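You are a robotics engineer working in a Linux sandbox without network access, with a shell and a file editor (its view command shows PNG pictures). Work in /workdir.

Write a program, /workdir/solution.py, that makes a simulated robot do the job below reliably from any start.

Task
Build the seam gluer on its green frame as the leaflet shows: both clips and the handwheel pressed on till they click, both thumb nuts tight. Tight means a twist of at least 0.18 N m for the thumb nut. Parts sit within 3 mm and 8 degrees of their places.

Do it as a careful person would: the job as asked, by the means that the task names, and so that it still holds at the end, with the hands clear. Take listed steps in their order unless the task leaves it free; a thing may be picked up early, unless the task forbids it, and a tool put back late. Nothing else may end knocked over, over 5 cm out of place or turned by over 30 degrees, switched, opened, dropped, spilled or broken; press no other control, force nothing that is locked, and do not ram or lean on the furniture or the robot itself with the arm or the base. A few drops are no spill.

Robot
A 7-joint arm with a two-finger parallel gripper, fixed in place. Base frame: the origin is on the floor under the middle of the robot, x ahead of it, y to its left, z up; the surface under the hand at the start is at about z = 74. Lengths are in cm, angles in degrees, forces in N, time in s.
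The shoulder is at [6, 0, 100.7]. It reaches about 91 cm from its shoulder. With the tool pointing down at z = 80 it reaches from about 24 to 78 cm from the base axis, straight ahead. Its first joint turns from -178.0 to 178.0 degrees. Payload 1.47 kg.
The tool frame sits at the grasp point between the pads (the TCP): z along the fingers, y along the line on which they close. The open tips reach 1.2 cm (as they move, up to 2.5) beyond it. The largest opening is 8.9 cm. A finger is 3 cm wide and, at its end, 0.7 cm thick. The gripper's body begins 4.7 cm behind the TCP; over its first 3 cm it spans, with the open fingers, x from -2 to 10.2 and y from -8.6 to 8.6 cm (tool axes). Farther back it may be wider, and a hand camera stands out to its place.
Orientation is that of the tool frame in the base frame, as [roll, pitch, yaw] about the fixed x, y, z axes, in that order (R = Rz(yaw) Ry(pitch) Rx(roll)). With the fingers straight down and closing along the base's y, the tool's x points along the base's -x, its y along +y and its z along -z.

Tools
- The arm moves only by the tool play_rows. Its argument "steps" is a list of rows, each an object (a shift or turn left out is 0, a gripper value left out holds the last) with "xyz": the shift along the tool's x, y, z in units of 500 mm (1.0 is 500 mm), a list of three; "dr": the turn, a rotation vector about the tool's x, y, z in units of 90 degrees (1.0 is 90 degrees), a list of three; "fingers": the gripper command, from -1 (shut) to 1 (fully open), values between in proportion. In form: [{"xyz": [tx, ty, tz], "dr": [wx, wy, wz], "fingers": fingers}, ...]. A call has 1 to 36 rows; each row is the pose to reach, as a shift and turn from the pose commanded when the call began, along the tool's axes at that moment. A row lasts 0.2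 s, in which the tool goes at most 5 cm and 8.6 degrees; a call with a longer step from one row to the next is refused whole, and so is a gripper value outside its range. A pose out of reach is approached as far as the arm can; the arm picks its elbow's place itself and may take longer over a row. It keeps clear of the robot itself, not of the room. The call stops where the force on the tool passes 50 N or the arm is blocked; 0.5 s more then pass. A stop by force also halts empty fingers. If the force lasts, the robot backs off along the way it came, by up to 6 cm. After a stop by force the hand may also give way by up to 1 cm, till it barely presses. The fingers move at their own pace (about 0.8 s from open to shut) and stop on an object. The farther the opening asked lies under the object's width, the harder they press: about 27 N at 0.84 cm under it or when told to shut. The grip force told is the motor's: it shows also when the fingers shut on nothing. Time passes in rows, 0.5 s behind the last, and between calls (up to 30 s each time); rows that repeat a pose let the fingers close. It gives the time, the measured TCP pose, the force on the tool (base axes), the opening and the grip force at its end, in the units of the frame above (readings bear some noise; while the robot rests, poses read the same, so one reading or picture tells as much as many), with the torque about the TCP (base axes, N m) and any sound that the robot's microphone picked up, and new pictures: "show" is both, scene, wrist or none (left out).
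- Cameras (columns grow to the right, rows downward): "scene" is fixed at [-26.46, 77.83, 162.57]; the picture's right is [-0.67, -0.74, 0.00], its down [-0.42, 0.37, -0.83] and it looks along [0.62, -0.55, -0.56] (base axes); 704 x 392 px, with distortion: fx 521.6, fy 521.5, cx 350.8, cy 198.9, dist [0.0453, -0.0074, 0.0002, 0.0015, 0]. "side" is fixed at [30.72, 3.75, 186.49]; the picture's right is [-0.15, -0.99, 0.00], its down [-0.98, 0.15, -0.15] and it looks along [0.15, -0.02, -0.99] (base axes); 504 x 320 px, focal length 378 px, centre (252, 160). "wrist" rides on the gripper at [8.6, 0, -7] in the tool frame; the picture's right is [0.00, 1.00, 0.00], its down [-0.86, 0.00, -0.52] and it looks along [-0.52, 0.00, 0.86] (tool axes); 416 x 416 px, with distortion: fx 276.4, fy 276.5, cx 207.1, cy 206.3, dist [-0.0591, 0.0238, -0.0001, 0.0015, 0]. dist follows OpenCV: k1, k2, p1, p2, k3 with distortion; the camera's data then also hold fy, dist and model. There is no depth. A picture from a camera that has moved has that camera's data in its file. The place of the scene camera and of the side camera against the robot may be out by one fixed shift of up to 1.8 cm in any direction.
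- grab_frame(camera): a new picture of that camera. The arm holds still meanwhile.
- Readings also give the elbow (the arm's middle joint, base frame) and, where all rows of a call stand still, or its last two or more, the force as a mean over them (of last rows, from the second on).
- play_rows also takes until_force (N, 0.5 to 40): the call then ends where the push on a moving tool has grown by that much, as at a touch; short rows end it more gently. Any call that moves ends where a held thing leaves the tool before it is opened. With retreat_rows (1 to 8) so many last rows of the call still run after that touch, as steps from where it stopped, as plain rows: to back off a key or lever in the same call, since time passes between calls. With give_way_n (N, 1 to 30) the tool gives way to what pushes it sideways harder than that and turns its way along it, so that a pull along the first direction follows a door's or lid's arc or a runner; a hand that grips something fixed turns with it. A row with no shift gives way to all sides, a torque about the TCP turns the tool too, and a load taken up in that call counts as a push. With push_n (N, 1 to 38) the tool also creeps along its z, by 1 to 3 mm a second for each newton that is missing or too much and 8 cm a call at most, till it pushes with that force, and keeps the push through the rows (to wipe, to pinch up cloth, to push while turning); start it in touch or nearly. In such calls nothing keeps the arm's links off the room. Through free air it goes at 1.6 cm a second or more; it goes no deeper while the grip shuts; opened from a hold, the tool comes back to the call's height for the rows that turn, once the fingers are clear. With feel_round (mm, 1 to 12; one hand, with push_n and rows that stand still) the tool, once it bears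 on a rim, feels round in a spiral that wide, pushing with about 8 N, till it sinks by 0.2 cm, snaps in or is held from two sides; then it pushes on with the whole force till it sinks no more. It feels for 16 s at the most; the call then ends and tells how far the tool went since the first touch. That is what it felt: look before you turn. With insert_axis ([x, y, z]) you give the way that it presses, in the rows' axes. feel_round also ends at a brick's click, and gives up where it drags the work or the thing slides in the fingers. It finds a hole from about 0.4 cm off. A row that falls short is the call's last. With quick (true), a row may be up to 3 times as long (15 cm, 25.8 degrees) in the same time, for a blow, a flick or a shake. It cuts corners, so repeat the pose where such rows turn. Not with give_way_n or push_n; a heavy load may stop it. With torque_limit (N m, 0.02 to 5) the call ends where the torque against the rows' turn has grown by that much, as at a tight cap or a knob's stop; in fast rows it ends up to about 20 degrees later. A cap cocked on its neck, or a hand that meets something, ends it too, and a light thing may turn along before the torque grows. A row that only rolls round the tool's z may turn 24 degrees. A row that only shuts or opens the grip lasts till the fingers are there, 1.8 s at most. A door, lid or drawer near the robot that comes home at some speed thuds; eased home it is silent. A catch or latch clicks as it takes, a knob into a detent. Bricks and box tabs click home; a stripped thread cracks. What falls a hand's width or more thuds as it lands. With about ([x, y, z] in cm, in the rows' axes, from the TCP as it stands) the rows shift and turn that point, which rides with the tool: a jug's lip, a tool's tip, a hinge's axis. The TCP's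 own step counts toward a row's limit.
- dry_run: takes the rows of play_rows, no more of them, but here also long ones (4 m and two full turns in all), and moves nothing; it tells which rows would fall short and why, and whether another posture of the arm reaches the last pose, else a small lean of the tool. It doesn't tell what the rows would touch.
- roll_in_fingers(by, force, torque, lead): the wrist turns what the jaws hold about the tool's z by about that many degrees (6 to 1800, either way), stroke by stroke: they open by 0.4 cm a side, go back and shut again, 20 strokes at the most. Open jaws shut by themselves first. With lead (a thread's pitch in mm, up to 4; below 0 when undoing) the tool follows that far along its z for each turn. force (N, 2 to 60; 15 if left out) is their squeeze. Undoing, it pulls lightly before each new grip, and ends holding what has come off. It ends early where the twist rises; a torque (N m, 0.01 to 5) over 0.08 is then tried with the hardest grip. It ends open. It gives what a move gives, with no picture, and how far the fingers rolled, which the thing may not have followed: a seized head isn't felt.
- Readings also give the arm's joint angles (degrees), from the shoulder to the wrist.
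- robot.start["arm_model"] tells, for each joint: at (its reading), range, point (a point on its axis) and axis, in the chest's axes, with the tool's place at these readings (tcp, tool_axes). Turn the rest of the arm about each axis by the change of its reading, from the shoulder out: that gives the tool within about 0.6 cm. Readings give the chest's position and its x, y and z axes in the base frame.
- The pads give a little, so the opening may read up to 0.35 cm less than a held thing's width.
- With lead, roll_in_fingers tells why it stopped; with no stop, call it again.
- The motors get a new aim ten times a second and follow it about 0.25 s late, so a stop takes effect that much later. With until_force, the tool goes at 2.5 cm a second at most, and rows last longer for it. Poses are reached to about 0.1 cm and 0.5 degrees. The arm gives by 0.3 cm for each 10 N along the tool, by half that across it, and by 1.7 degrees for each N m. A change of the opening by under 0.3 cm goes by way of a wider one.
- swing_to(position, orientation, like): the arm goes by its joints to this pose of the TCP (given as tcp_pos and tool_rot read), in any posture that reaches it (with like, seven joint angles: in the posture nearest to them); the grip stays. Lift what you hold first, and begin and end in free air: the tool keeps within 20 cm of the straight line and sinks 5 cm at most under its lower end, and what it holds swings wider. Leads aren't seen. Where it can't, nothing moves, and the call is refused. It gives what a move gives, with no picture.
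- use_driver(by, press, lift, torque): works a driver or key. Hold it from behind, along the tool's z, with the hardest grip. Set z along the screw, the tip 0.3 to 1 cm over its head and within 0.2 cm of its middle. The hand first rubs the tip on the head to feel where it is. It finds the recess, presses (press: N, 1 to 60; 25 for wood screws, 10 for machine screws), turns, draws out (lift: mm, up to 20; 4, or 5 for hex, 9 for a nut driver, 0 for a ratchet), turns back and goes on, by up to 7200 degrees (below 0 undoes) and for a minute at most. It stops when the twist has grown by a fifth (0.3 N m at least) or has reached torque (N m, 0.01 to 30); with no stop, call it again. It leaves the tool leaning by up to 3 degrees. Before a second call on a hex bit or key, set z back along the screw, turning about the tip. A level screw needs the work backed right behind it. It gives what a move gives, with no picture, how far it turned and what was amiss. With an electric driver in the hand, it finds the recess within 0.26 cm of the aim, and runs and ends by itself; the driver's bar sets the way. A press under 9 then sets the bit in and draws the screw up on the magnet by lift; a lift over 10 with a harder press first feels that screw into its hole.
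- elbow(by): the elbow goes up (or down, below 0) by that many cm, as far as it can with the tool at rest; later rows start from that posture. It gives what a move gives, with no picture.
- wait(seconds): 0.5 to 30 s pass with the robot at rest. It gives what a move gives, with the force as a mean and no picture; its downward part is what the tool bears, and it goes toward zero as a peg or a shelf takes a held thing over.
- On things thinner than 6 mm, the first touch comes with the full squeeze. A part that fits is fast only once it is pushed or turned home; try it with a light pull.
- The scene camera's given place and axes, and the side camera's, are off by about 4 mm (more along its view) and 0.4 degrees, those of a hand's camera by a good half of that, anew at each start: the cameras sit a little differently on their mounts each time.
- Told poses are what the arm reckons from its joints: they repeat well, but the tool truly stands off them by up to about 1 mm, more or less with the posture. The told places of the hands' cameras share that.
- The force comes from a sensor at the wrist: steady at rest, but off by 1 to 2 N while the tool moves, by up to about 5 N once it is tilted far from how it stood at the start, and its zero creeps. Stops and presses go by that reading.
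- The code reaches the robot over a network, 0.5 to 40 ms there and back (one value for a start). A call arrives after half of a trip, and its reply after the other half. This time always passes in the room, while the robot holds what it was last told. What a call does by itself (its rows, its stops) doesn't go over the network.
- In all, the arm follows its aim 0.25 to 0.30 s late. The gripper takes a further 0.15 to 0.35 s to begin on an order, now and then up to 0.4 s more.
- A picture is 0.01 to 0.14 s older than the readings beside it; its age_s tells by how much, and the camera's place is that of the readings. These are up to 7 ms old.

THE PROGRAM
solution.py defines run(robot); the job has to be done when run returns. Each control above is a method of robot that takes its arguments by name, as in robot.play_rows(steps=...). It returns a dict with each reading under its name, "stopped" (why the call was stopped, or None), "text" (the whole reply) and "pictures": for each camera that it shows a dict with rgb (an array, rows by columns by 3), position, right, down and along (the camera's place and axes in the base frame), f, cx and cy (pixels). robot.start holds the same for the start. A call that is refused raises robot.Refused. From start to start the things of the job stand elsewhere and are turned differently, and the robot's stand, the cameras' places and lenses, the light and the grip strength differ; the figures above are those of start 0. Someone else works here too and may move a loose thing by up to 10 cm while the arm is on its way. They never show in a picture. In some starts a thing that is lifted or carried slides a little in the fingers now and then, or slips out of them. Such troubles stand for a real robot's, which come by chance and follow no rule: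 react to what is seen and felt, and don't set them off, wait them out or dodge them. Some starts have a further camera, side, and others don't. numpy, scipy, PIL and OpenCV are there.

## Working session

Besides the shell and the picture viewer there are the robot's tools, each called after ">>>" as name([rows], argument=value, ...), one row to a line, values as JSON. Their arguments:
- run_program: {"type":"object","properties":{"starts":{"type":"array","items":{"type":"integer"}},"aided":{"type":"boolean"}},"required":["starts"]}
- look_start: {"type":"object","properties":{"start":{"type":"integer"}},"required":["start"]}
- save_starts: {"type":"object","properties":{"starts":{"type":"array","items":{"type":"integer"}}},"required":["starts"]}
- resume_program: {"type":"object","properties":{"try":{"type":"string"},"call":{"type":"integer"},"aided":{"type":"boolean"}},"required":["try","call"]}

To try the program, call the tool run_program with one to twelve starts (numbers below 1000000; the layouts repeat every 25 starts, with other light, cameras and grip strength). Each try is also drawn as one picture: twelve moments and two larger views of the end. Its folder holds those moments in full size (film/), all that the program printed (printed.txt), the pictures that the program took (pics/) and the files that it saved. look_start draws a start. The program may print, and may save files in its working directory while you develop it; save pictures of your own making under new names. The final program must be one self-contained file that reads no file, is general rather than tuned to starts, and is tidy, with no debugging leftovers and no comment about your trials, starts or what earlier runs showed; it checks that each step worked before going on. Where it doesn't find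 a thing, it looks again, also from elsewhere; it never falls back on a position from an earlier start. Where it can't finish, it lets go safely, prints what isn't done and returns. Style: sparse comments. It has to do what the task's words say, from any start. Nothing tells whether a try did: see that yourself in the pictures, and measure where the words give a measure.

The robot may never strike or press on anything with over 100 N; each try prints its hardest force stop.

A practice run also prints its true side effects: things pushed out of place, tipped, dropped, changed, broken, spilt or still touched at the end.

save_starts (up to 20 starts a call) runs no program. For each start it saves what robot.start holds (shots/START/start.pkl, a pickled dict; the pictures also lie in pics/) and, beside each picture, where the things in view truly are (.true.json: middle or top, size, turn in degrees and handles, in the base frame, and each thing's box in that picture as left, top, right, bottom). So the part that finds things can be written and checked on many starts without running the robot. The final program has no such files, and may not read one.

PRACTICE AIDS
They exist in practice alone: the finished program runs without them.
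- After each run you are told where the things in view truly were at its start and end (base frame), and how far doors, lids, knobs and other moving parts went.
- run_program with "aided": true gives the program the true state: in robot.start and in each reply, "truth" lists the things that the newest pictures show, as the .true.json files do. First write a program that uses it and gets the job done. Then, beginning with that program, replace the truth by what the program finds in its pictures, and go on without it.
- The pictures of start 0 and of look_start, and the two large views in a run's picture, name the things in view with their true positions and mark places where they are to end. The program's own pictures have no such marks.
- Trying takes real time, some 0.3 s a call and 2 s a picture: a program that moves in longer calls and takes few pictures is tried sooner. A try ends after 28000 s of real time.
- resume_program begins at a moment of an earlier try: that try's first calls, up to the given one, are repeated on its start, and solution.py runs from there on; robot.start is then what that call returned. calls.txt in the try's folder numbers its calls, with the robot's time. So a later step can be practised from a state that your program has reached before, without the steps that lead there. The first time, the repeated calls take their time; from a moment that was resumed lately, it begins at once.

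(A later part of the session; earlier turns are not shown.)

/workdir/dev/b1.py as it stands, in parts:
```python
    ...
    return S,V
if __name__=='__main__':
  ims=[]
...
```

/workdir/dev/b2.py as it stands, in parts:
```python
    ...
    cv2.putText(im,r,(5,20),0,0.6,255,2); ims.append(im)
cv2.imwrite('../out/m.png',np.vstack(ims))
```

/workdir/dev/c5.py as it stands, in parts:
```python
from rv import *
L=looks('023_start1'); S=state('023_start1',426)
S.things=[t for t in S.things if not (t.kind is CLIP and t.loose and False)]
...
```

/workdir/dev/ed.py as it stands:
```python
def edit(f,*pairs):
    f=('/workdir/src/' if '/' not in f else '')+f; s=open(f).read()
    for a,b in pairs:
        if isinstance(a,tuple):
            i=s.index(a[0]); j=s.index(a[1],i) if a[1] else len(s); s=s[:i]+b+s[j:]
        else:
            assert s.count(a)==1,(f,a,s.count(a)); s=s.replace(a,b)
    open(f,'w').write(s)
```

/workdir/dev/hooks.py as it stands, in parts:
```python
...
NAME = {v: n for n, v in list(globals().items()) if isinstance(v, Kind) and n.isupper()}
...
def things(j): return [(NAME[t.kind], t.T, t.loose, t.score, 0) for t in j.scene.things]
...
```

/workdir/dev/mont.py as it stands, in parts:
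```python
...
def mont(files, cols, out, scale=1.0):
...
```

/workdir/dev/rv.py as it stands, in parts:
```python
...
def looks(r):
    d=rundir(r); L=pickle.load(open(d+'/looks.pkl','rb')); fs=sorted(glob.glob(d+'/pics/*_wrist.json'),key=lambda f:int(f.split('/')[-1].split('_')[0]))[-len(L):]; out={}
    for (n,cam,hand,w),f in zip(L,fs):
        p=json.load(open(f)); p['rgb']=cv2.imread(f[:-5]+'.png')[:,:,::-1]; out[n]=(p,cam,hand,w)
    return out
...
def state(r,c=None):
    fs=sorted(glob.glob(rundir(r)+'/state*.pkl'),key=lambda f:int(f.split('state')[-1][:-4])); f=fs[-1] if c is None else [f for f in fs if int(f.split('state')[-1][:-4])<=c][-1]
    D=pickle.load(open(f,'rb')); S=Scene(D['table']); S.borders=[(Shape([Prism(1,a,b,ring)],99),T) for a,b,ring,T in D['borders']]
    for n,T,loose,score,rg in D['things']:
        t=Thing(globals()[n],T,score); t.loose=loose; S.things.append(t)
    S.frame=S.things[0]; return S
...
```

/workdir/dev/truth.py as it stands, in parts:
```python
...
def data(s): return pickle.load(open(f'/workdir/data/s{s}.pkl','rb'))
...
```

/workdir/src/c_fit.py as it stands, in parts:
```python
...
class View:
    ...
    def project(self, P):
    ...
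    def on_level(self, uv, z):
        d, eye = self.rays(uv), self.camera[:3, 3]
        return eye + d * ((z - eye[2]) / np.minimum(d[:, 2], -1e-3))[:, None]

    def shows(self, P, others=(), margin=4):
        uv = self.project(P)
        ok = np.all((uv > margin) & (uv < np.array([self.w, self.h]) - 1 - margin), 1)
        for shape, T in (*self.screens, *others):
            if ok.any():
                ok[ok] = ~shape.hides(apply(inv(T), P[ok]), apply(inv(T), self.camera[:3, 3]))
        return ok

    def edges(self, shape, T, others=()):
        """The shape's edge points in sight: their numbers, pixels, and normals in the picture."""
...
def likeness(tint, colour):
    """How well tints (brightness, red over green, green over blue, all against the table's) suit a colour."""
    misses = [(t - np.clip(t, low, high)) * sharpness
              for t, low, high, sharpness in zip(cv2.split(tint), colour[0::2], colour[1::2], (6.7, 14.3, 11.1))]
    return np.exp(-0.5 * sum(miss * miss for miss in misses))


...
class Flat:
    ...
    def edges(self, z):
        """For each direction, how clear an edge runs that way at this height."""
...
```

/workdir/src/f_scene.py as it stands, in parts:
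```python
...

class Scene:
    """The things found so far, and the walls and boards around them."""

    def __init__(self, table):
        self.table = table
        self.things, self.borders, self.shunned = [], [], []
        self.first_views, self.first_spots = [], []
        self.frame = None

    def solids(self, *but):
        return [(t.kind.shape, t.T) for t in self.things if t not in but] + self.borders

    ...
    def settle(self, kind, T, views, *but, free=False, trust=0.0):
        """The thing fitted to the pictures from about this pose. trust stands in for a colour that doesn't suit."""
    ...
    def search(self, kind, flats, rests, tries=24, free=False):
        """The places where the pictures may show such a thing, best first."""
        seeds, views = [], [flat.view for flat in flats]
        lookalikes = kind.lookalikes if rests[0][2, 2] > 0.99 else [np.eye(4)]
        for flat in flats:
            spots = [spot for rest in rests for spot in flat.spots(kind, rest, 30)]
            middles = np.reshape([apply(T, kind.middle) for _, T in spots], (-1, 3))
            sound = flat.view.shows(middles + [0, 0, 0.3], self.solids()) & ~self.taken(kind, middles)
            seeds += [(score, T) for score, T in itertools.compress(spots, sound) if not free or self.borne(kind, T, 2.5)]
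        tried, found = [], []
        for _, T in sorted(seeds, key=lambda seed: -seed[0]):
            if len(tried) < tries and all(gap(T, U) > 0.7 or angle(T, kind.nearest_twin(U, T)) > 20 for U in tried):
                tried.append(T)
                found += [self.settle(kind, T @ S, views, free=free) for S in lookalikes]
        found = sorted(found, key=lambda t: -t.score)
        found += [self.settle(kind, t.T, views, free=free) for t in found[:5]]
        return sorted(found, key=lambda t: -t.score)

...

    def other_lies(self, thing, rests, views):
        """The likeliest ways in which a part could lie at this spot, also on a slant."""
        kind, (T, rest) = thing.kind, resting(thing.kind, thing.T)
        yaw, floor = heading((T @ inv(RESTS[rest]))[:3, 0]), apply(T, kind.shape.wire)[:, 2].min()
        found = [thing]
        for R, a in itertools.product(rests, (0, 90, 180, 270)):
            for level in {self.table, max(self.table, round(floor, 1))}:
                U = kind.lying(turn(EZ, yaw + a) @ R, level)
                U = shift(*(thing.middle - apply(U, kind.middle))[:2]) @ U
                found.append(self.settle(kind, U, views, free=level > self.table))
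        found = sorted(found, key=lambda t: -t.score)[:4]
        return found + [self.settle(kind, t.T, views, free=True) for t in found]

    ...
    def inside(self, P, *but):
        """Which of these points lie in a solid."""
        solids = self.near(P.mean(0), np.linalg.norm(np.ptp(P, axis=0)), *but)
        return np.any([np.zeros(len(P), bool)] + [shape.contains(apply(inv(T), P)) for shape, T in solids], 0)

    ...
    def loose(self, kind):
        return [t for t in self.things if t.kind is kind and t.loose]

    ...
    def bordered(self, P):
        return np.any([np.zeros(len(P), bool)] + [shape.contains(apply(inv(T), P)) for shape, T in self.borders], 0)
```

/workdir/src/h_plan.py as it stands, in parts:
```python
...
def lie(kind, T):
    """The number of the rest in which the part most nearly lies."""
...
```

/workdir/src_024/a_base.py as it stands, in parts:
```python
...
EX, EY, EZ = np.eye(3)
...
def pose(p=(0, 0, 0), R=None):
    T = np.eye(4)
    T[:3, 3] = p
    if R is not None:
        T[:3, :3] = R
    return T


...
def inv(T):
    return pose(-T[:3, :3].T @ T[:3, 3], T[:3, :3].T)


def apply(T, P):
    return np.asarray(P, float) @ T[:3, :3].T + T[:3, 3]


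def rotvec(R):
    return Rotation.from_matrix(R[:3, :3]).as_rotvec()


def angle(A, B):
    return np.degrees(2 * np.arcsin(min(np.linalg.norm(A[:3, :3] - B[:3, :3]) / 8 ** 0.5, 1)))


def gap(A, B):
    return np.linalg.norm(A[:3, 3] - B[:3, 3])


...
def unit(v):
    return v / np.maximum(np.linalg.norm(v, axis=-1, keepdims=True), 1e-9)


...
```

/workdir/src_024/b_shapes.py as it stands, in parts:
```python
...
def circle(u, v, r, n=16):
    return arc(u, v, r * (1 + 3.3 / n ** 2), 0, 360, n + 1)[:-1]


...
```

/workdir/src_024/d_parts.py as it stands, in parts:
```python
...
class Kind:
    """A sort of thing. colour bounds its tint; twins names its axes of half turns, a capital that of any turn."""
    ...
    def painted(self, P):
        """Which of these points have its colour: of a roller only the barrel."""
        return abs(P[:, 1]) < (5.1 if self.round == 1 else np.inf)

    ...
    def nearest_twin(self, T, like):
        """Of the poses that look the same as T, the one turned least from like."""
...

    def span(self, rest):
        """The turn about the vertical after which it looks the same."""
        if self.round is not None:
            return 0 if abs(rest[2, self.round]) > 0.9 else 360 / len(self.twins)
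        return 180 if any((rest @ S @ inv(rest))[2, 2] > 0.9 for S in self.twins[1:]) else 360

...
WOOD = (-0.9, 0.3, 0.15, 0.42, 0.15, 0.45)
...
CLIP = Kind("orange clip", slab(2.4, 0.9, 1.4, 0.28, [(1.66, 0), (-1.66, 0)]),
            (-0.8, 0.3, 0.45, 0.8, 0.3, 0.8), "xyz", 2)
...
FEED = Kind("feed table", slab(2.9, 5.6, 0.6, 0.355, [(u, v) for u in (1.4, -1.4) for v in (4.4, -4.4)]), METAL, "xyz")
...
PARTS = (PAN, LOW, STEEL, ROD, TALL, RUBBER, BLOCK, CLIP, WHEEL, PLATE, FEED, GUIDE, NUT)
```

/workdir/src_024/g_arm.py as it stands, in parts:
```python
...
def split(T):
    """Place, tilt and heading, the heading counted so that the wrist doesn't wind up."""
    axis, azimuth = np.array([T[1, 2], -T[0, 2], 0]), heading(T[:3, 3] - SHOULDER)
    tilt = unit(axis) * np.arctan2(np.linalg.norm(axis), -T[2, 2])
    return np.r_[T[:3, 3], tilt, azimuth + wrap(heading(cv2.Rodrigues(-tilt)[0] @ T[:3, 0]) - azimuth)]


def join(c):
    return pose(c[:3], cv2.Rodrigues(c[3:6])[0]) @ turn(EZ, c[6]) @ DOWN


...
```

```bash
cd /workdir/dev; export OMP_NUM_THREADS=1; cp -r ../src ../src_027; cat c5.py; cat > e.py <<'EOF'
from ed import edit
open('/workdir/src/c_fit.py','a').write('''

def keyed(uv, normal):
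    """Edge points so that those close by and about parallel lie within 3 of one another."""
    return np.c_[uv, 4 * (normal[:, 0] ** 2 - normal[:, 1] ** 2), 8 * normal.prod(1)]


class Traces:
    """The edges in a picture that none of the known solids explains; foreign picks pixels to leave out."""

    def __init__(self, view, solids, foreign):
        self.view, self.solids = view, solids
        slope = np.stack([cv2.Sobel(view.tones, -1, *d) for d in ((1, 0), (0, 1))], -1)
        edge = cv2.Canny(np.int16(slope[..., 0]), np.int16(slope[..., 1]), 25, 45, L2gradient=True)
        v, u = np.nonzero(edge * cv2.erode(view.open, np.ones((7, 7), np.uint8)))
        steepest = np.linalg.norm(slope[v, u], axis=2).argmax(1)
        found = keyed(np.c_[u, v], unit(slope[v, u, steepest]))
        known = np.vstack([keyed(*view.edges(shape, T, solids)[1:3]) for shape, T in solids])
        new = (cKDTree(known).query(found)[0] > 3) & ~foreign(np.c_[u, v])
        self.tree, blank = cKDTree(found[new]), np.ones(edge.shape, np.uint8)
        blank[v[new], u[new]] = 0
        self.distance = cv2.distanceTransform(blank, cv2.DIST_L2, 3)

    def support(self, shape, T):
        """For each edge point in sight, whether such an edge runs there."""
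        return self.tree.query(keyed(*self.view.edges(shape, T, self.solids)[1:3]), distance_upper_bound=3)[0] < 3

    def signs(self, kind, P, cell):
        """For each point: whether it is in sight, near such an edge, and in front of the kind's colour."""
        view = self.view
        seen, uv = view.shows(P, self.solids), np.clip(view.project(P), 0, [view.w - 1, view.h - 1])
        u, v = np.round(uv).astype(int).T
        miss = self.distance[v, u] * np.linalg.norm(P - view.camera[:3, 3], axis=1) / view.f[0] / cell
        return seen * np.array([np.ones(len(P)), np.exp(-miss ** 2), likeness(view.tint, kind.colour)[v, u]])
''')
edit('f_scene.py',
('''    def other_lies(self''','''    def traces(self, view):
        def foreign(uv):
            return self.bordered(view.on_level(uv, self.table))
        return Traces(view, self.solids(), foreign)

    def volume(self, kind, traces, centre, cell, n):
        """A cube of cells, with how well the pictures agree on an edge in each, and on the kind's colour."""
        grid = centre + cell * np.mgrid[-n:n + 1, -n:n + 1, -n:n + 1].transpose(1, 2, 3, 0)
        P = grid.reshape(-1, 3)
        free = (P[:, 2] > self.table - cell) & (P[:, 2] < self.table + 17)
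        count, *signs = sum(t.signs(kind, P[free], cell) for t in traces)
        solid = self.inside(P[free] + 0.5 * cell * EZ)
        agreed = np.full((2, len(P)), -0.5, np.float32)
        agreed[:, free] = ((np.array(signs) + 0.4) / (count + 1)) ** 2 - 0.4 * solid
        return grid, *agreed.reshape(2, *grid.shape[:3])

    def search_freely(self, kind, traces, spot):
        """The poses near the spot, turned in any way, that the pictures speak for most."""
        radius, shape, views = np.linalg.norm(kind.size) / 2, kind.shape, [t.view for t in traces]
        grid, edge, colour = self.volume(kind, traces, np.r_[spot[:2], self.table + 6], 0.5, 28)
        hope = ndimage.gaussian_filter(np.maximum(edge * (0.3 + colour) - 0.12, 0), 0.6 * radius)
        peaks = hope == ndimage.maximum_filter(hope, int(3 * radius))
        seeds, cell, n = [], radius / 9, 8
        wire, skin = (P[np.linspace(0, len(P) - 1, k).astype(int)] - kind.middle
                      for P, k in ((shape.wire, 61), (shape.skin[kind.painted(shape.skin)], 23)))
        for centre in grid[peaks][np.argsort(-hope[peaks])[:3]]:
            cube, edge, colour = self.volume(kind, traces, centre, cell, n + 10)
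            edge, colour = (np.lib.stride_tricks.sliding_window_view(a, (2 * n + 1,) * 3) for a in (edge, colour))
            for R in kind.attitudes:
                score = sum(a[tuple(np.round(P @ R.T / cell).astype(int).T + 10)].mean(0) * weight
                            for a, P, weight in ((edge, wire, 1), (colour, skin, 0.15 if kind.grey else 0.6)))
                middle = cube[10:, 10:, 10:][np.unravel_index(score.argmax(), score.shape)]
                seeds.append((score.max(), pose(middle - R @ kind.middle, R)))
        seeds = [T for _, T in sorted(seeds, key=lambda seed: -seed[0])[:150]]
        found = [self.settle(kind, T, views, free=True) for T in kind.distinct(seeds, 0.15 * radius, 25)[:24]]
        found.sort(key=lambda t: -t.score * novelty(t, traces))
        return [self.settle(kind, t.T, views, free=True) for t in found[:6]]

    def other_lies(self'''),
('''class Scene:''','''def novelty(thing, traces):
    """The share of its edges that the pictures show and nothing else explains."""
    marks = np.concatenate([t.support(thing.kind.shape, thing.T) for t in traces])
    return marks.sum() / (len(marks) + 10)


class Scene:'''),
('''        tried, found = [], []
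        for _, T in sorted(seeds, key=lambda seed: -seed[0]):
            if len(tried) < tries and all(gap(T, U) > 0.7 or angle(T, kind.nearest_twin(U, T)) > 20 for U in tried):
                tried.append(T)
                found += [self.settle(kind, T @ S, views, free=free) for S in lookalikes]
''','''        seeds = kind.distinct([T for _, T in sorted(seeds, key=lambda seed: -seed[0])], 0.7, 20, tries)
        found = [self.settle(kind, T @ S, views, free=free) for T in seeds for S in lookalikes]
'''),
("kind.distinct(seeds, 0.15 * radius, 25)[:24]","kind.distinct(seeds, 0.15 * radius, 25, 24)"))
edit('d_parts.py',
('''    def span(self, rest):''','''    def distinct(self, poses, distance, degrees, count):
        """The first so many poses that differ from those before them."""
        kept = []
        for T in poses:
            twins = (self.nearest_twin(U, T) for U in kept)
            if len(kept) < count and all(gap(T, U) > distance or angle(T, U) > degrees for U in twins):
                kept.append(T)
        return kept

    @functools.cached_property
    def attitudes(self):
        """Turns that bring it within about 10 degrees of any way it can lie."""
        count = 5000 if self.round is None else 1200
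        return Rotation.random(count // len(self.twins), 0).as_matrix()

    def span(self, rest):'''))
EOF
python e.py; cat > f1.py <<'EOF'
from rv import *
def draw(v,kind,T,S,col):
    im=np.uint8(v.rgb[:,:,::-1]).copy()
    return im
def show(S,V,found,tr=None):
    ims=[]
    for k,v in enumerate(V):
        im=cv2.resize(np.uint8(v.rgb[:,:,::-1]),None,fx=1.3,fy=1.3)
        if tr:
            for u in tr[k].tree.data[:,:2]: im[min(int(u[1]*1.3),540),min(int(u[0]*1.3),540)]=(255,255,0)
        for t,c in zip(found,[(0,0,255),(255,0,255)]):
            for u in v.edges(t.kind.shape,t.T,S.solids())[1]: cv2.circle(im,(int(u[0]*1.3),int(u[1]*1.3)),1,c,-1)
        ims.append(im)
    return ims
def rel(S,t): U=inv(S.frame.T)@t.T; return f"{apply(U,t.kind.middle).round(1)} {np.degrees(rotvec(U)).round()}"
CASES={'feed':('026_start15',[302,304,306],FEED),'clip':('023_start1',[426,428,430],CLIP)}
if __name__=='__main__':
  ims=[]
  for name in sys.argv[1:]:
    r,ns,kind=CASES[name]; L=looks(r); S=state(r,ns[0]); V=[view(L,n) for n in ns]
    S.things.remove(min(S.loose(kind),key=lambda t:gap(t.T,S.frame.T)))
    t=time.time(); tr=[S.traces(v) for v in V]; t1=time.time(); F=S.search_freely(kind,tr,S.frame.middle)
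    print(name,f'{t1-t:.1f} {time.time()-t1:.1f}s'); [print('  ',rel(S,f),f'{f.score:.2f} {novelty(f,tr):.2f}') for f in F]
    ims+=show(S,V,F[:1],tr)
  mont(ims,3,'../out/m.png')
EOF
python f1.py feed clip
```

```text
from rv import *
L=looks('023_start1'); S=state('023_start1',426)
S.things=[t for t in S.things if not (t.kind is CLIP and t.loose and False)]
print([(NAME[t.kind],t.loose,t.middle.round(1)) for t in S.things if t.kind is CLIP])
J=Job.__new__(Job); J.scene=S
V=[view(L,n) for n in (426,428,430)]
t=time.time(); r=S.find_stray(CLIP,J.flats(V),None); print(time.time()-t)
for x in r[:4]: print((inv(S.frame.T)@x.T)[:3,3].round(2),x.score)
feed 0.2 4.6s
   [-5.7  1.7  6.8] [-115.   17.   50.] 0.61 0.85
   [ -6.7 -15.3   7.6] [-138.   40.  -87.] 0.34 0.32
   [-20.5   3.3  13.4] [130.  85.  26.] 0.26 0.25
   [-16.4   9.6  15.5] [-170.   22.  -46.] 0.25 0.33
   [ -6.3 -13.9   7.4] [ 47. 116.  21.] 0.25 0.29
   [-5.3  1.4  6.5] [ -22. -153.  -68.] 0.27 0.16Traceback (most recent call last):
  File "/workdir/dev/f1.py", line 21, in <module>
    S.things.remove(min(S.loose(kind),key=lambda t:gap(t.T,S.frame.T)))
                    ~~~^^^^^^^^^^^^^^^^^^^^^^^^^^^^^^^^^^^^^^^^^^^^^^^
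ValueError: min() iterable argument is empty
```

View /workdir/out/m.png

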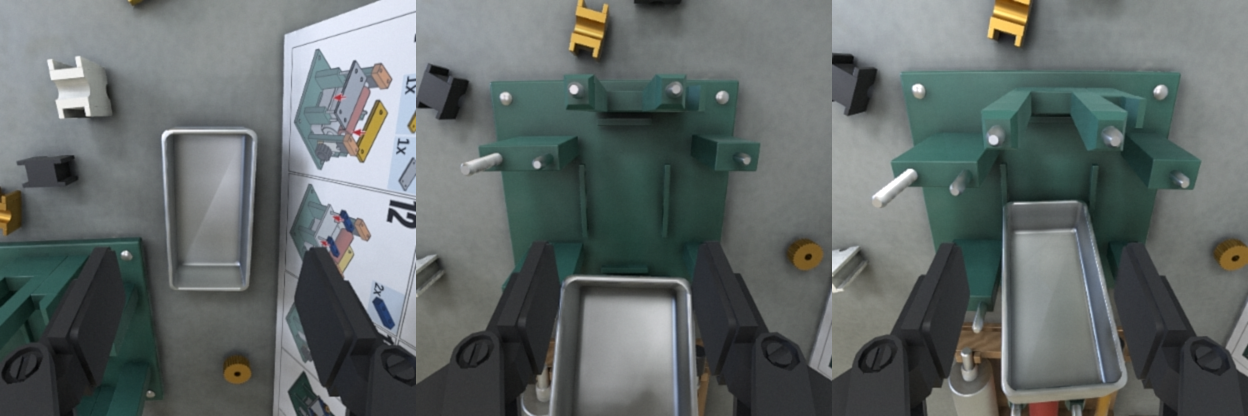

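```bash
cd /workdir/dev; export OMP_NUM_THREADS=1; sed -i 's/    S.things.remove(min(S.loose(kind),key=lambda t:gap(t.T,S.frame.T)))/    S.things=[t for t in S.things if not (t.kind is kind and t.loose)]/' f1.py; python f1.py feed clip
```

```text
feed 0.2 4.2s
   [-5.7  1.7  6.8] [-115.   17.   50.] 0.61 0.85
   [ -6.7 -15.3   7.6] [-138.   40.  -87.] 0.34 0.32
   [-20.5   3.3  13.4] [130.  85.  26.] 0.26 0.25
   [-16.4   9.6  15.5] [-170.   22.  -46.] 0.25 0.33
   [ -6.3 -13.9   7.4] [ 47. 116.  21.] 0.25 0.29
   [-5.3  1.4  6.5] [ -22. -153.  -68.] 0.27 0.16
clip 0.2 3.7s
   [-0.2  5.9 11.9] [70. -2.  2.] 0.89 0.83
   [-0.2  5.9 11.9] [   2.  102. -146.] 0.89 0.83
   [-0.2  5.9 11.9] [-110.   -2.   -2.] 0.89 0.83
   [-0.2  5.8 11.6] [70.  5. -7.] 0.62 0.61
   [-0.2  6.  12.1] [-110.    7.    5.] 0.54 0.52
   [-0.3  5.8 11.6] [   7. -103.  140.] 0.58 0.60
```

View /workdir/out/m.png

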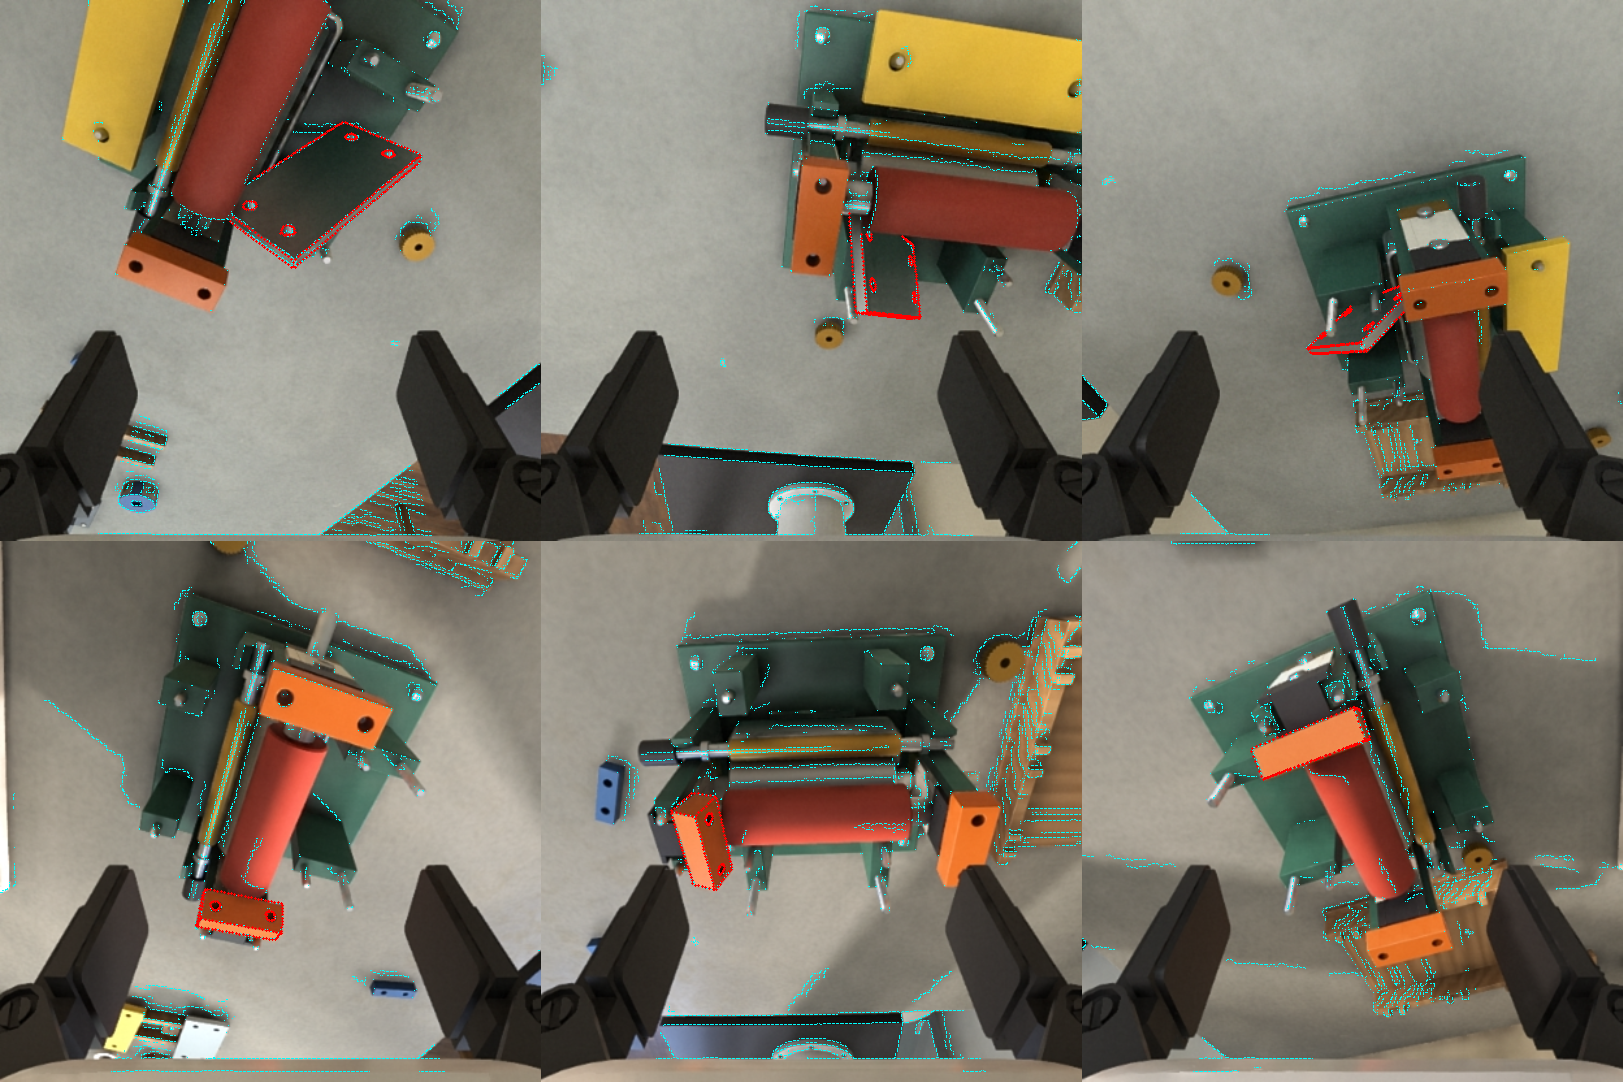

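```bash
cd /workdir/dev; export OMP_NUM_THREADS=1; cat > f2.py <<'EOF'
from f1 import *
r,ns=sys.argv[1],[int(a) for a in sys.argv[2].split(',')]
L=looks(r); S=state(r,ns[0]); V=[view(L,n) for n in ns]; full=list(S.things)
for th in full:
    if th.kind in PARTS and np.abs((th.middle-S.frame.middle)[:2]).max()<14 and (len(sys.argv)<4 or NAME[th.kind] in sys.argv[3:]):
        S.things=[t for t in full if t is not th]; t=time.time(); tr=[S.traces(v) for v in V]; F=S.search_freely(th.kind,tr,S.frame.middle)
        own=S.settle(th.kind,th.T,V,free=True); F.sort(key=lambda f:-f.score*novelty(f,tr))
        d=lambda f:f'{np.linalg.norm(f.middle-th.middle):.1f}/{angle(th.kind.nearest_twin(f.T,th.T),th.T):.0f} {f.score:.2f} {novelty(f,tr):.2f}'
        print(NAME[th.kind],rel(S,th).split(']')[0],'own',d(own),'|',' ; '.join(d(f) for f in F[:3]),f'{time.time()-t:.0f}s',flush=True)
EOF
python f2.py 026_start15 302,304,306 > o1 2>&1 & python f2.py 023_start1 426,428,430 > o2 2>&1; wait; cat o1 o2
```

```text
RUBBER [0.  0.  9.6 own 0.2/0 0.76 0.72 | 0.8/7 0.26 0.42 ; 0.5/28 0.12 0.24 ; 1.1/16 0.08 0.22 4s
PAN [-0.  -0.   2.8 own 0.2/1 0.60 0.47 | 17.9/101 0.34 0.45 ; 19.7/68 0.32 0.37 ; 19.2/117 0.25 0.35 5s
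PLATE [ 6.2 -0.   7.4 own 0.1/1 0.85 0.81 | 0.1/1 0.85 0.81 ; 0.1/6 0.73 0.83 ; 0.3/11 0.65 0.66 3s
CLIP [-0.   7.4 12.5 own 0.0/0 0.86 0.74 | 0.0/1 0.87 0.74 ; 0.0/1 0.87 0.74 ; 0.0/1 0.86 0.74 4s
CLIP [-0.  -7.4 12.5 own 0.1/1 0.87 0.65 | 6.2/92 0.53 0.60 ; 3.7/92 0.54 0.58 ; 6.7/91 0.52 0.60 3s
LOW [-0.   7.4  4.9 own 0.1/1 0.71 0.40 | 21.3/101 0.16 0.59 ; 22.3/111 0.19 0.48 ; 23.1/117 0.17 0.53 5s
LOW [-0.  -7.4  4.9 own 0.4/10 0.00 0.00 | 8.9/101 0.16 0.59 ; 9.5/111 0.19 0.48 ; 10.2/117 0.17 0.53 5s
ROD [2.8 1.1 6.6 own 0.1/0 0.68 0.62 | 2.2/179 0.61 0.54 ; 0.5/170 0.28 0.35 ; 1.4/2 0.23 0.39 4s
STEEL [ 0.  -1.1  5.8 own 0.3/2 0.29 0.34 | 16.2/163 0.25 0.48 ; 5.9/2 0.28 0.21 ; 6.5/108 0.25 0.21 4s
TALL [0.  7.4 7.7 own 0.1/1 0.60 0.37 | 17.4/98 0.28 0.39 ; 18.0/98 0.24 0.40 ; 18.8/87 0.24 0.37 4s
BLOCK [ 0.   7.4 10.7 own 0.1/2 0.61 0.18 | 10.8/114 0.34 0.32 ; 10.0/102 0.32 0.21 ; 14.0/121 0.23 0.28 6s
BLOCK [-0.  -7.4 10.7 own 0.6/5 0.25 0.01 | 12.7/114 0.34 0.32 ; 11.2/102 0.32 0.21 ; 13.5/121 0.23 0.28 6s
WHEEL [ -0.  -10.    5.8 own 0.0/0 0.00 0.00 | 15.8/152 0.31 0.26 ; 15.7/155 0.30 0.27 ; 14.7/73 0.28 0.29 4s
TALL [ 0.  -7.4  7.7 own 0.3/4 0.00 0.34 | 21.6/98 0.28 0.39 ; 22.1/98 0.24 0.40 ; 22.8/87 0.24 0.37 3s
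PAN [0.  0.  2.8 own 0.4/0 0.24 0.42 | 12.1/88 0.24 0.32 ; 13.3/99 0.21 0.33 ; 12.2/166 0.28 0.23 6s
LOW [-0.  -7.4  4.9 own 1.7/3 0.07 0.05 | 10.7/57 0.46 0.57 ; 10.5/108 0.44 0.45 ; 9.0/61 0.38 0.43 4s
NUT [  6.4 -13.    0.8 own 0.1/2 0.70 0.89 | 0.1/2 0.70 0.89 ; 0.4/26 0.64 0.87 ; 0.4/26 0.66 0.84 3s
ROD [2.8 1.1 6.6 own 0.2/0 0.69 0.55 | 18.2/38 0.15 0.29 ; 12.5/61 0.09 0.38 ; 16.0/87 0.08 0.34 4s
STEEL [ 0.  -1.1  5.8 own 0.6/5 0.15 0.47 | 9.8/127 0.19 0.18 ; 10.1/128 0.21 0.15 ; 9.3/128 0.20 0.16 5s
BLOCK [ 0.  -7.4 10.7 own 0.7/9 0.39 0.12 | 3.0/120 0.33 0.21 ; 3.8/123 0.29 0.23 ; 3.1/127 0.32 0.19 6s
BLOCK [ 0.   7.4 10.7 own 0.1/1 0.46 0.47 | 3.8/93 0.38 0.28 ; 3.9/95 0.36 0.28 ; 4.4/91 0.31 0.31 6s
LOW [0.  7.4 4.9 own 1.4/16 0.12 0.02 | 24.5/57 0.46 0.57 ; 24.5/108 0.44 0.45 ; 23.1/61 0.38 0.43 5s
TALL [ 0.  -7.4  7.7 own 0.1/0 0.41 0.42 | 17.6/39 0.41 0.50 ; 17.1/68 0.36 0.39 ; 17.8/69 0.35 0.33 3s
TALL [0.  7.4 7.7 own 0.3/0 0.62 0.47 | 22.4/39 0.41 0.50 ; 22.4/68 0.36 0.39 ; 22.6/69 0.35 0.33 4s
RUBBER [0.  0.  9.6 own 0.1/1 0.67 0.68 | 1.1/26 0.16 0.28 ; 1.3/30 0.12 0.28 ; 1.1/16 0.07 0.29 4s
CLIP [ 0.  -7.4 12.5 own 0.1/0 0.83 0.81 | 13.3/70 0.89 0.83 ; 0.1/0 0.83 0.81 ; 0.1/0 0.83 0.81 4s
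```

```bash
cd /workdir/dev; export OMP_NUM_THREADS=1; cat > e.py <<'EOF'
from ed import edit
edit('f_scene.py',
('''        def foreign(uv):
            return self.bordered(view.on_level(uv, self.table))
''','''        def foreign(uv):
            grain = cv2.erode(likeness(view.tint, WOOD), np.ones((5, 5), np.uint8)) > 0.4
            return grain[uv[:, 1], uv[:, 0]] | self.bordered(view.on_level(uv, self.table))
'''),
('''        seeds, cell, n = [], radius / 9, 8
''','''        seeds, n, pad = [], 8, 10 if kind.round is None or radius < 4 else 20
        cell = radius / (pad - 1)
'''),
("cell, n + 10)","cell, n + pad)"),(".T + 10)]",".T + pad)]"),("cube[10:, 10:, 10:]","cube[pad:, pad:, pad:]"),("np.argsort(-hope[peaks])[:3]","np.argsort(-hope[peaks])[:4]"))
EOF
python e.py; (python f2.py 026_start15 302,304,306 RUBBER ROD STEEL PAN;  python f2.py 023_start1 426,428,430 RUBBER ROD STEEL) > o1 2>&1 & grep -n "look$" ../runs/022_start1/log.txt | awk '{print $2}' | tr '\n' ' ' | cut -c1-600; echo; grep -n "look$" ../runs/023_start7/log.txt | awk '{print $2}' | tr '\n' ' '; grep -n "MOUNT\|MISHAP" ../runs/023_start7/log.txt | cut -c1-100 | head -20;  wait; cat o1
```

```text
#3 #5 #7 #9 #11 #13 #15 #17 #19 #21 #23 #25 #27 #29 #31 #33 #35 #42 #49 #58 #60 #62 #64 #71 #78 #84 #86 #93 #100 #103 #110 #117 #120 #127 #133 #136 #143 #148 #150 #152 #154 #161 #166 #168 #175 #180 #183 #190 #196 #199 #206 #211 #214 #223 #230 #235 #238 #241 #243 #245 #247 #249 #251 #253 #255 #262 #267 #269 #276 #285 #287 #289 #298 #313 #316 #318 #320 #322 #324 #326 #328 #330 #337 #346 #348 #350 #359 #361 #370 #372 #374 #376 #378 #380 #382 #384 #386 #388 #390 #392 #394 #396 #398 #400 #407 #414 #421 #428 #435 #442 #449 #456 #463 #470 #477 #485 #492 #499 #506 #514 #521 #529 #536 #543 #550 #557 

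#3 #5 #7 #9 #11 #13 #15 #17 #19 #21 #23 #25 #27 #29 #31 #33 #35 #42 #47 #49 #56 #62 #64 #71 #77 #80 #90 #92 #94 #96 #98 #100 #102 #104 #106 #108 #110 #112 #119 #124 #127 #138 #140 #142 #144 #146 #148 #150 #152 #154 #156 #158 #160 #162 #164 #166 #168 #170 #172 #174 #176 #178 #180 #182 #184 #186 #188 #190 #192 #194 #196 #198 #200 #202 #204 #206 #208 #210 #212 #214 #216 #218 #220 #222 #224 #226 #228 #230 #232 #234 #236 #238 #240 #242 #244 #246 #248 #250 #252 #254 #256 #258 #260 #262 #264 #266 #268 #270 #272 #274 #276 #278 #280 #282 #284 #286 #288 #290 #292 #294 #296 #298 #300 #302 #304 #306 #308 #310 #312 #314 #316 #318 #320 #322 #324 #326 #328 #330 #332 #334 #336 #338 #340 #342 #344 #346 #348 #350 #352 #354 #356 #358 #360 #362 #364 #366 #368 #370 #372 #374 #376 #378 #380 #382 #384 #386 #388 #390 #392 #394 #396 #398 #400 #402 #404 #406 #408 #410 #412 #414 #416 #418 #420 #422 #424 #426 #428 #430 #432 #434 #436 58:== MOUNT PAN (0, 0, 1.0) after call 33 real 262 robot 59
79:== MOUNT LOW (0, -7.42, 4.0) after call 47 real 328 robot 122
101:== MOUNT LOW (0, 7.42, 4.0) after call 62 real 396 robot 182
123:== MOUNT STEEL (0, 0, 5.8) after call 77 real 458 robot 237
139:  MISHAP injected drop
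186:== MOUNT ROD (2.78, 0, 6.6) after call 124 real 741 robot 410
202:  MISHAP injected drop
231:  MISHAP there is no way to take the brass metering rod
259:  MISHAP there is no way to take the brass metering rod
287:  MISHAP there is no way to take the brass metering rod
315:  MISHAP there is no way to take the brass metering rod
343:  MISHAP there is no way to take the brass metering rod
371:  MISHAP there is no way to take the brass metering rod
399:  MISHAP there is no way to take the brass metering rod
427:  MISHAP there is no way to take the brass metering rod
455:  MISHAP there is no way to take the brass metering rod
483:  MISHAP there is no way to take the brass metering rod
511:  MISHAP there is no way to take the brass metering rod
539:  MISHAP there is no way to take the brass metering rod
567:  MISHAP there is no way to take the brass metering rod
RUBBER [0.  0.  9.6 own 0.2/0 0.76 0.72 | 1.4/13 0.06 0.27 ; 2.6/48 0.08 0.19 ; 0.9/16 0.07 0.18 4s
PAN [-0.  -0.   2.8 own 0.2/1 0.60 0.47 | 8.3/77 0.29 0.24 ; 6.5/28 0.29 0.22 ; 8.3/130 0.26 0.23 5s
ROD [2.8 1.1 6.6 own 0.1/0 0.68 0.62 | 0.1/0 0.63 0.62 ; 3.7/164 0.37 0.40 ; 1.6/18 0.25 0.50 3s
STEEL [ 0.  -1.1  5.8 own 0.3/2 0.29 0.34 | 7.0/123 0.20 0.22 ; 6.5/121 0.21 0.19 ; 5.7/64 0.16 0.15 3s
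ROD [2.8 1.1 6.6 own 0.2/0 0.69 0.55 | 0.2/0 0.69 0.55 ; 2.2/179 0.60 0.43 ; 3.1/155 0.33 0.37 4s
STEEL [ 0.  -1.1  5.8 own 0.6/5 0.15 0.46 | 23.0/74 0.44 0.56 ; 20.0/165 0.37 0.36 ; 21.4/148 0.34 0.34 4s
RUBBER [0.  0.  9.6 own 0.1/1 0.67 0.68 | 1.8/26 0.26 0.37 ; 1.6/22 0.21 0.35 ; 1.5/20 0.17 0.36 4s
```

```bash
cd /workdir/dev; export OMP_NUM_THREADS=1; cat > f3.py <<'EOF'
from f1 import *
r,ns=sys.argv[1],[int(a) for a in sys.argv[2].split(',')]
L=looks(r); S=state(r,ns[0]); V=[view(L,n) for n in ns]; th=[t for t in S.things if NAME[t.kind]==sys.argv[3]][0]; S.things.remove(th); kind=th.kind
tr=[S.traces(v) for v in V]
D=Kind.distinct
def dd(self,poses,*a):
    k=D(self,poses,*a)
    for T in k[:8]: print('seed',(apply(T,kind.middle)-th.middle).round(1),f'{angle(kind.nearest_twin(T,th.T),th.T):.0f}')
    return k
Kind.distinct=dd
vol=Scene.volume
def vv(self,kind,traces,c,cell,n): print('vol',(c-th.middle).round(1),cell,n); return vol(self,kind,traces,c,cell,n)
Scene.volume=vv
F=S.search_freely(kind,tr,S.frame.middle)
g,e,c=vol(S,kind,tr,th.middle,0.25,44)
im=np.hstack([np.vstack([a[:,44,::-1].T,a[44,:,::-1].T,a[:,:,44]]) for a in (e,c)]); cv2.imwrite('../out/m.png',cv2.resize(np.uint8(np.clip(im+0.2,0,1)*255),None,fx=3,fy=3))
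EOF
python f3.py 026_start15 302,304,306 RUBBER
```

```text
vol [-0.8  0.  -3.6] 0.5 28
vol [-0.3  1.5  0.9] 0.4682105816991111 28
seed [0.6 0.1 1.4] 17
seed [ 0.6 -1.3  0.4] 14
seed [ 1.1  0.1 -0. ] 15
seed [ 1.1 -0.8  0.9] 30
seed [-0.3 -0.4  1.8] 31
seed [0.6 1.  0.4] 30
seed [ 0.6 -1.3 -0. ] 23
seed [-0.3 -0.4  1.8] 49
```

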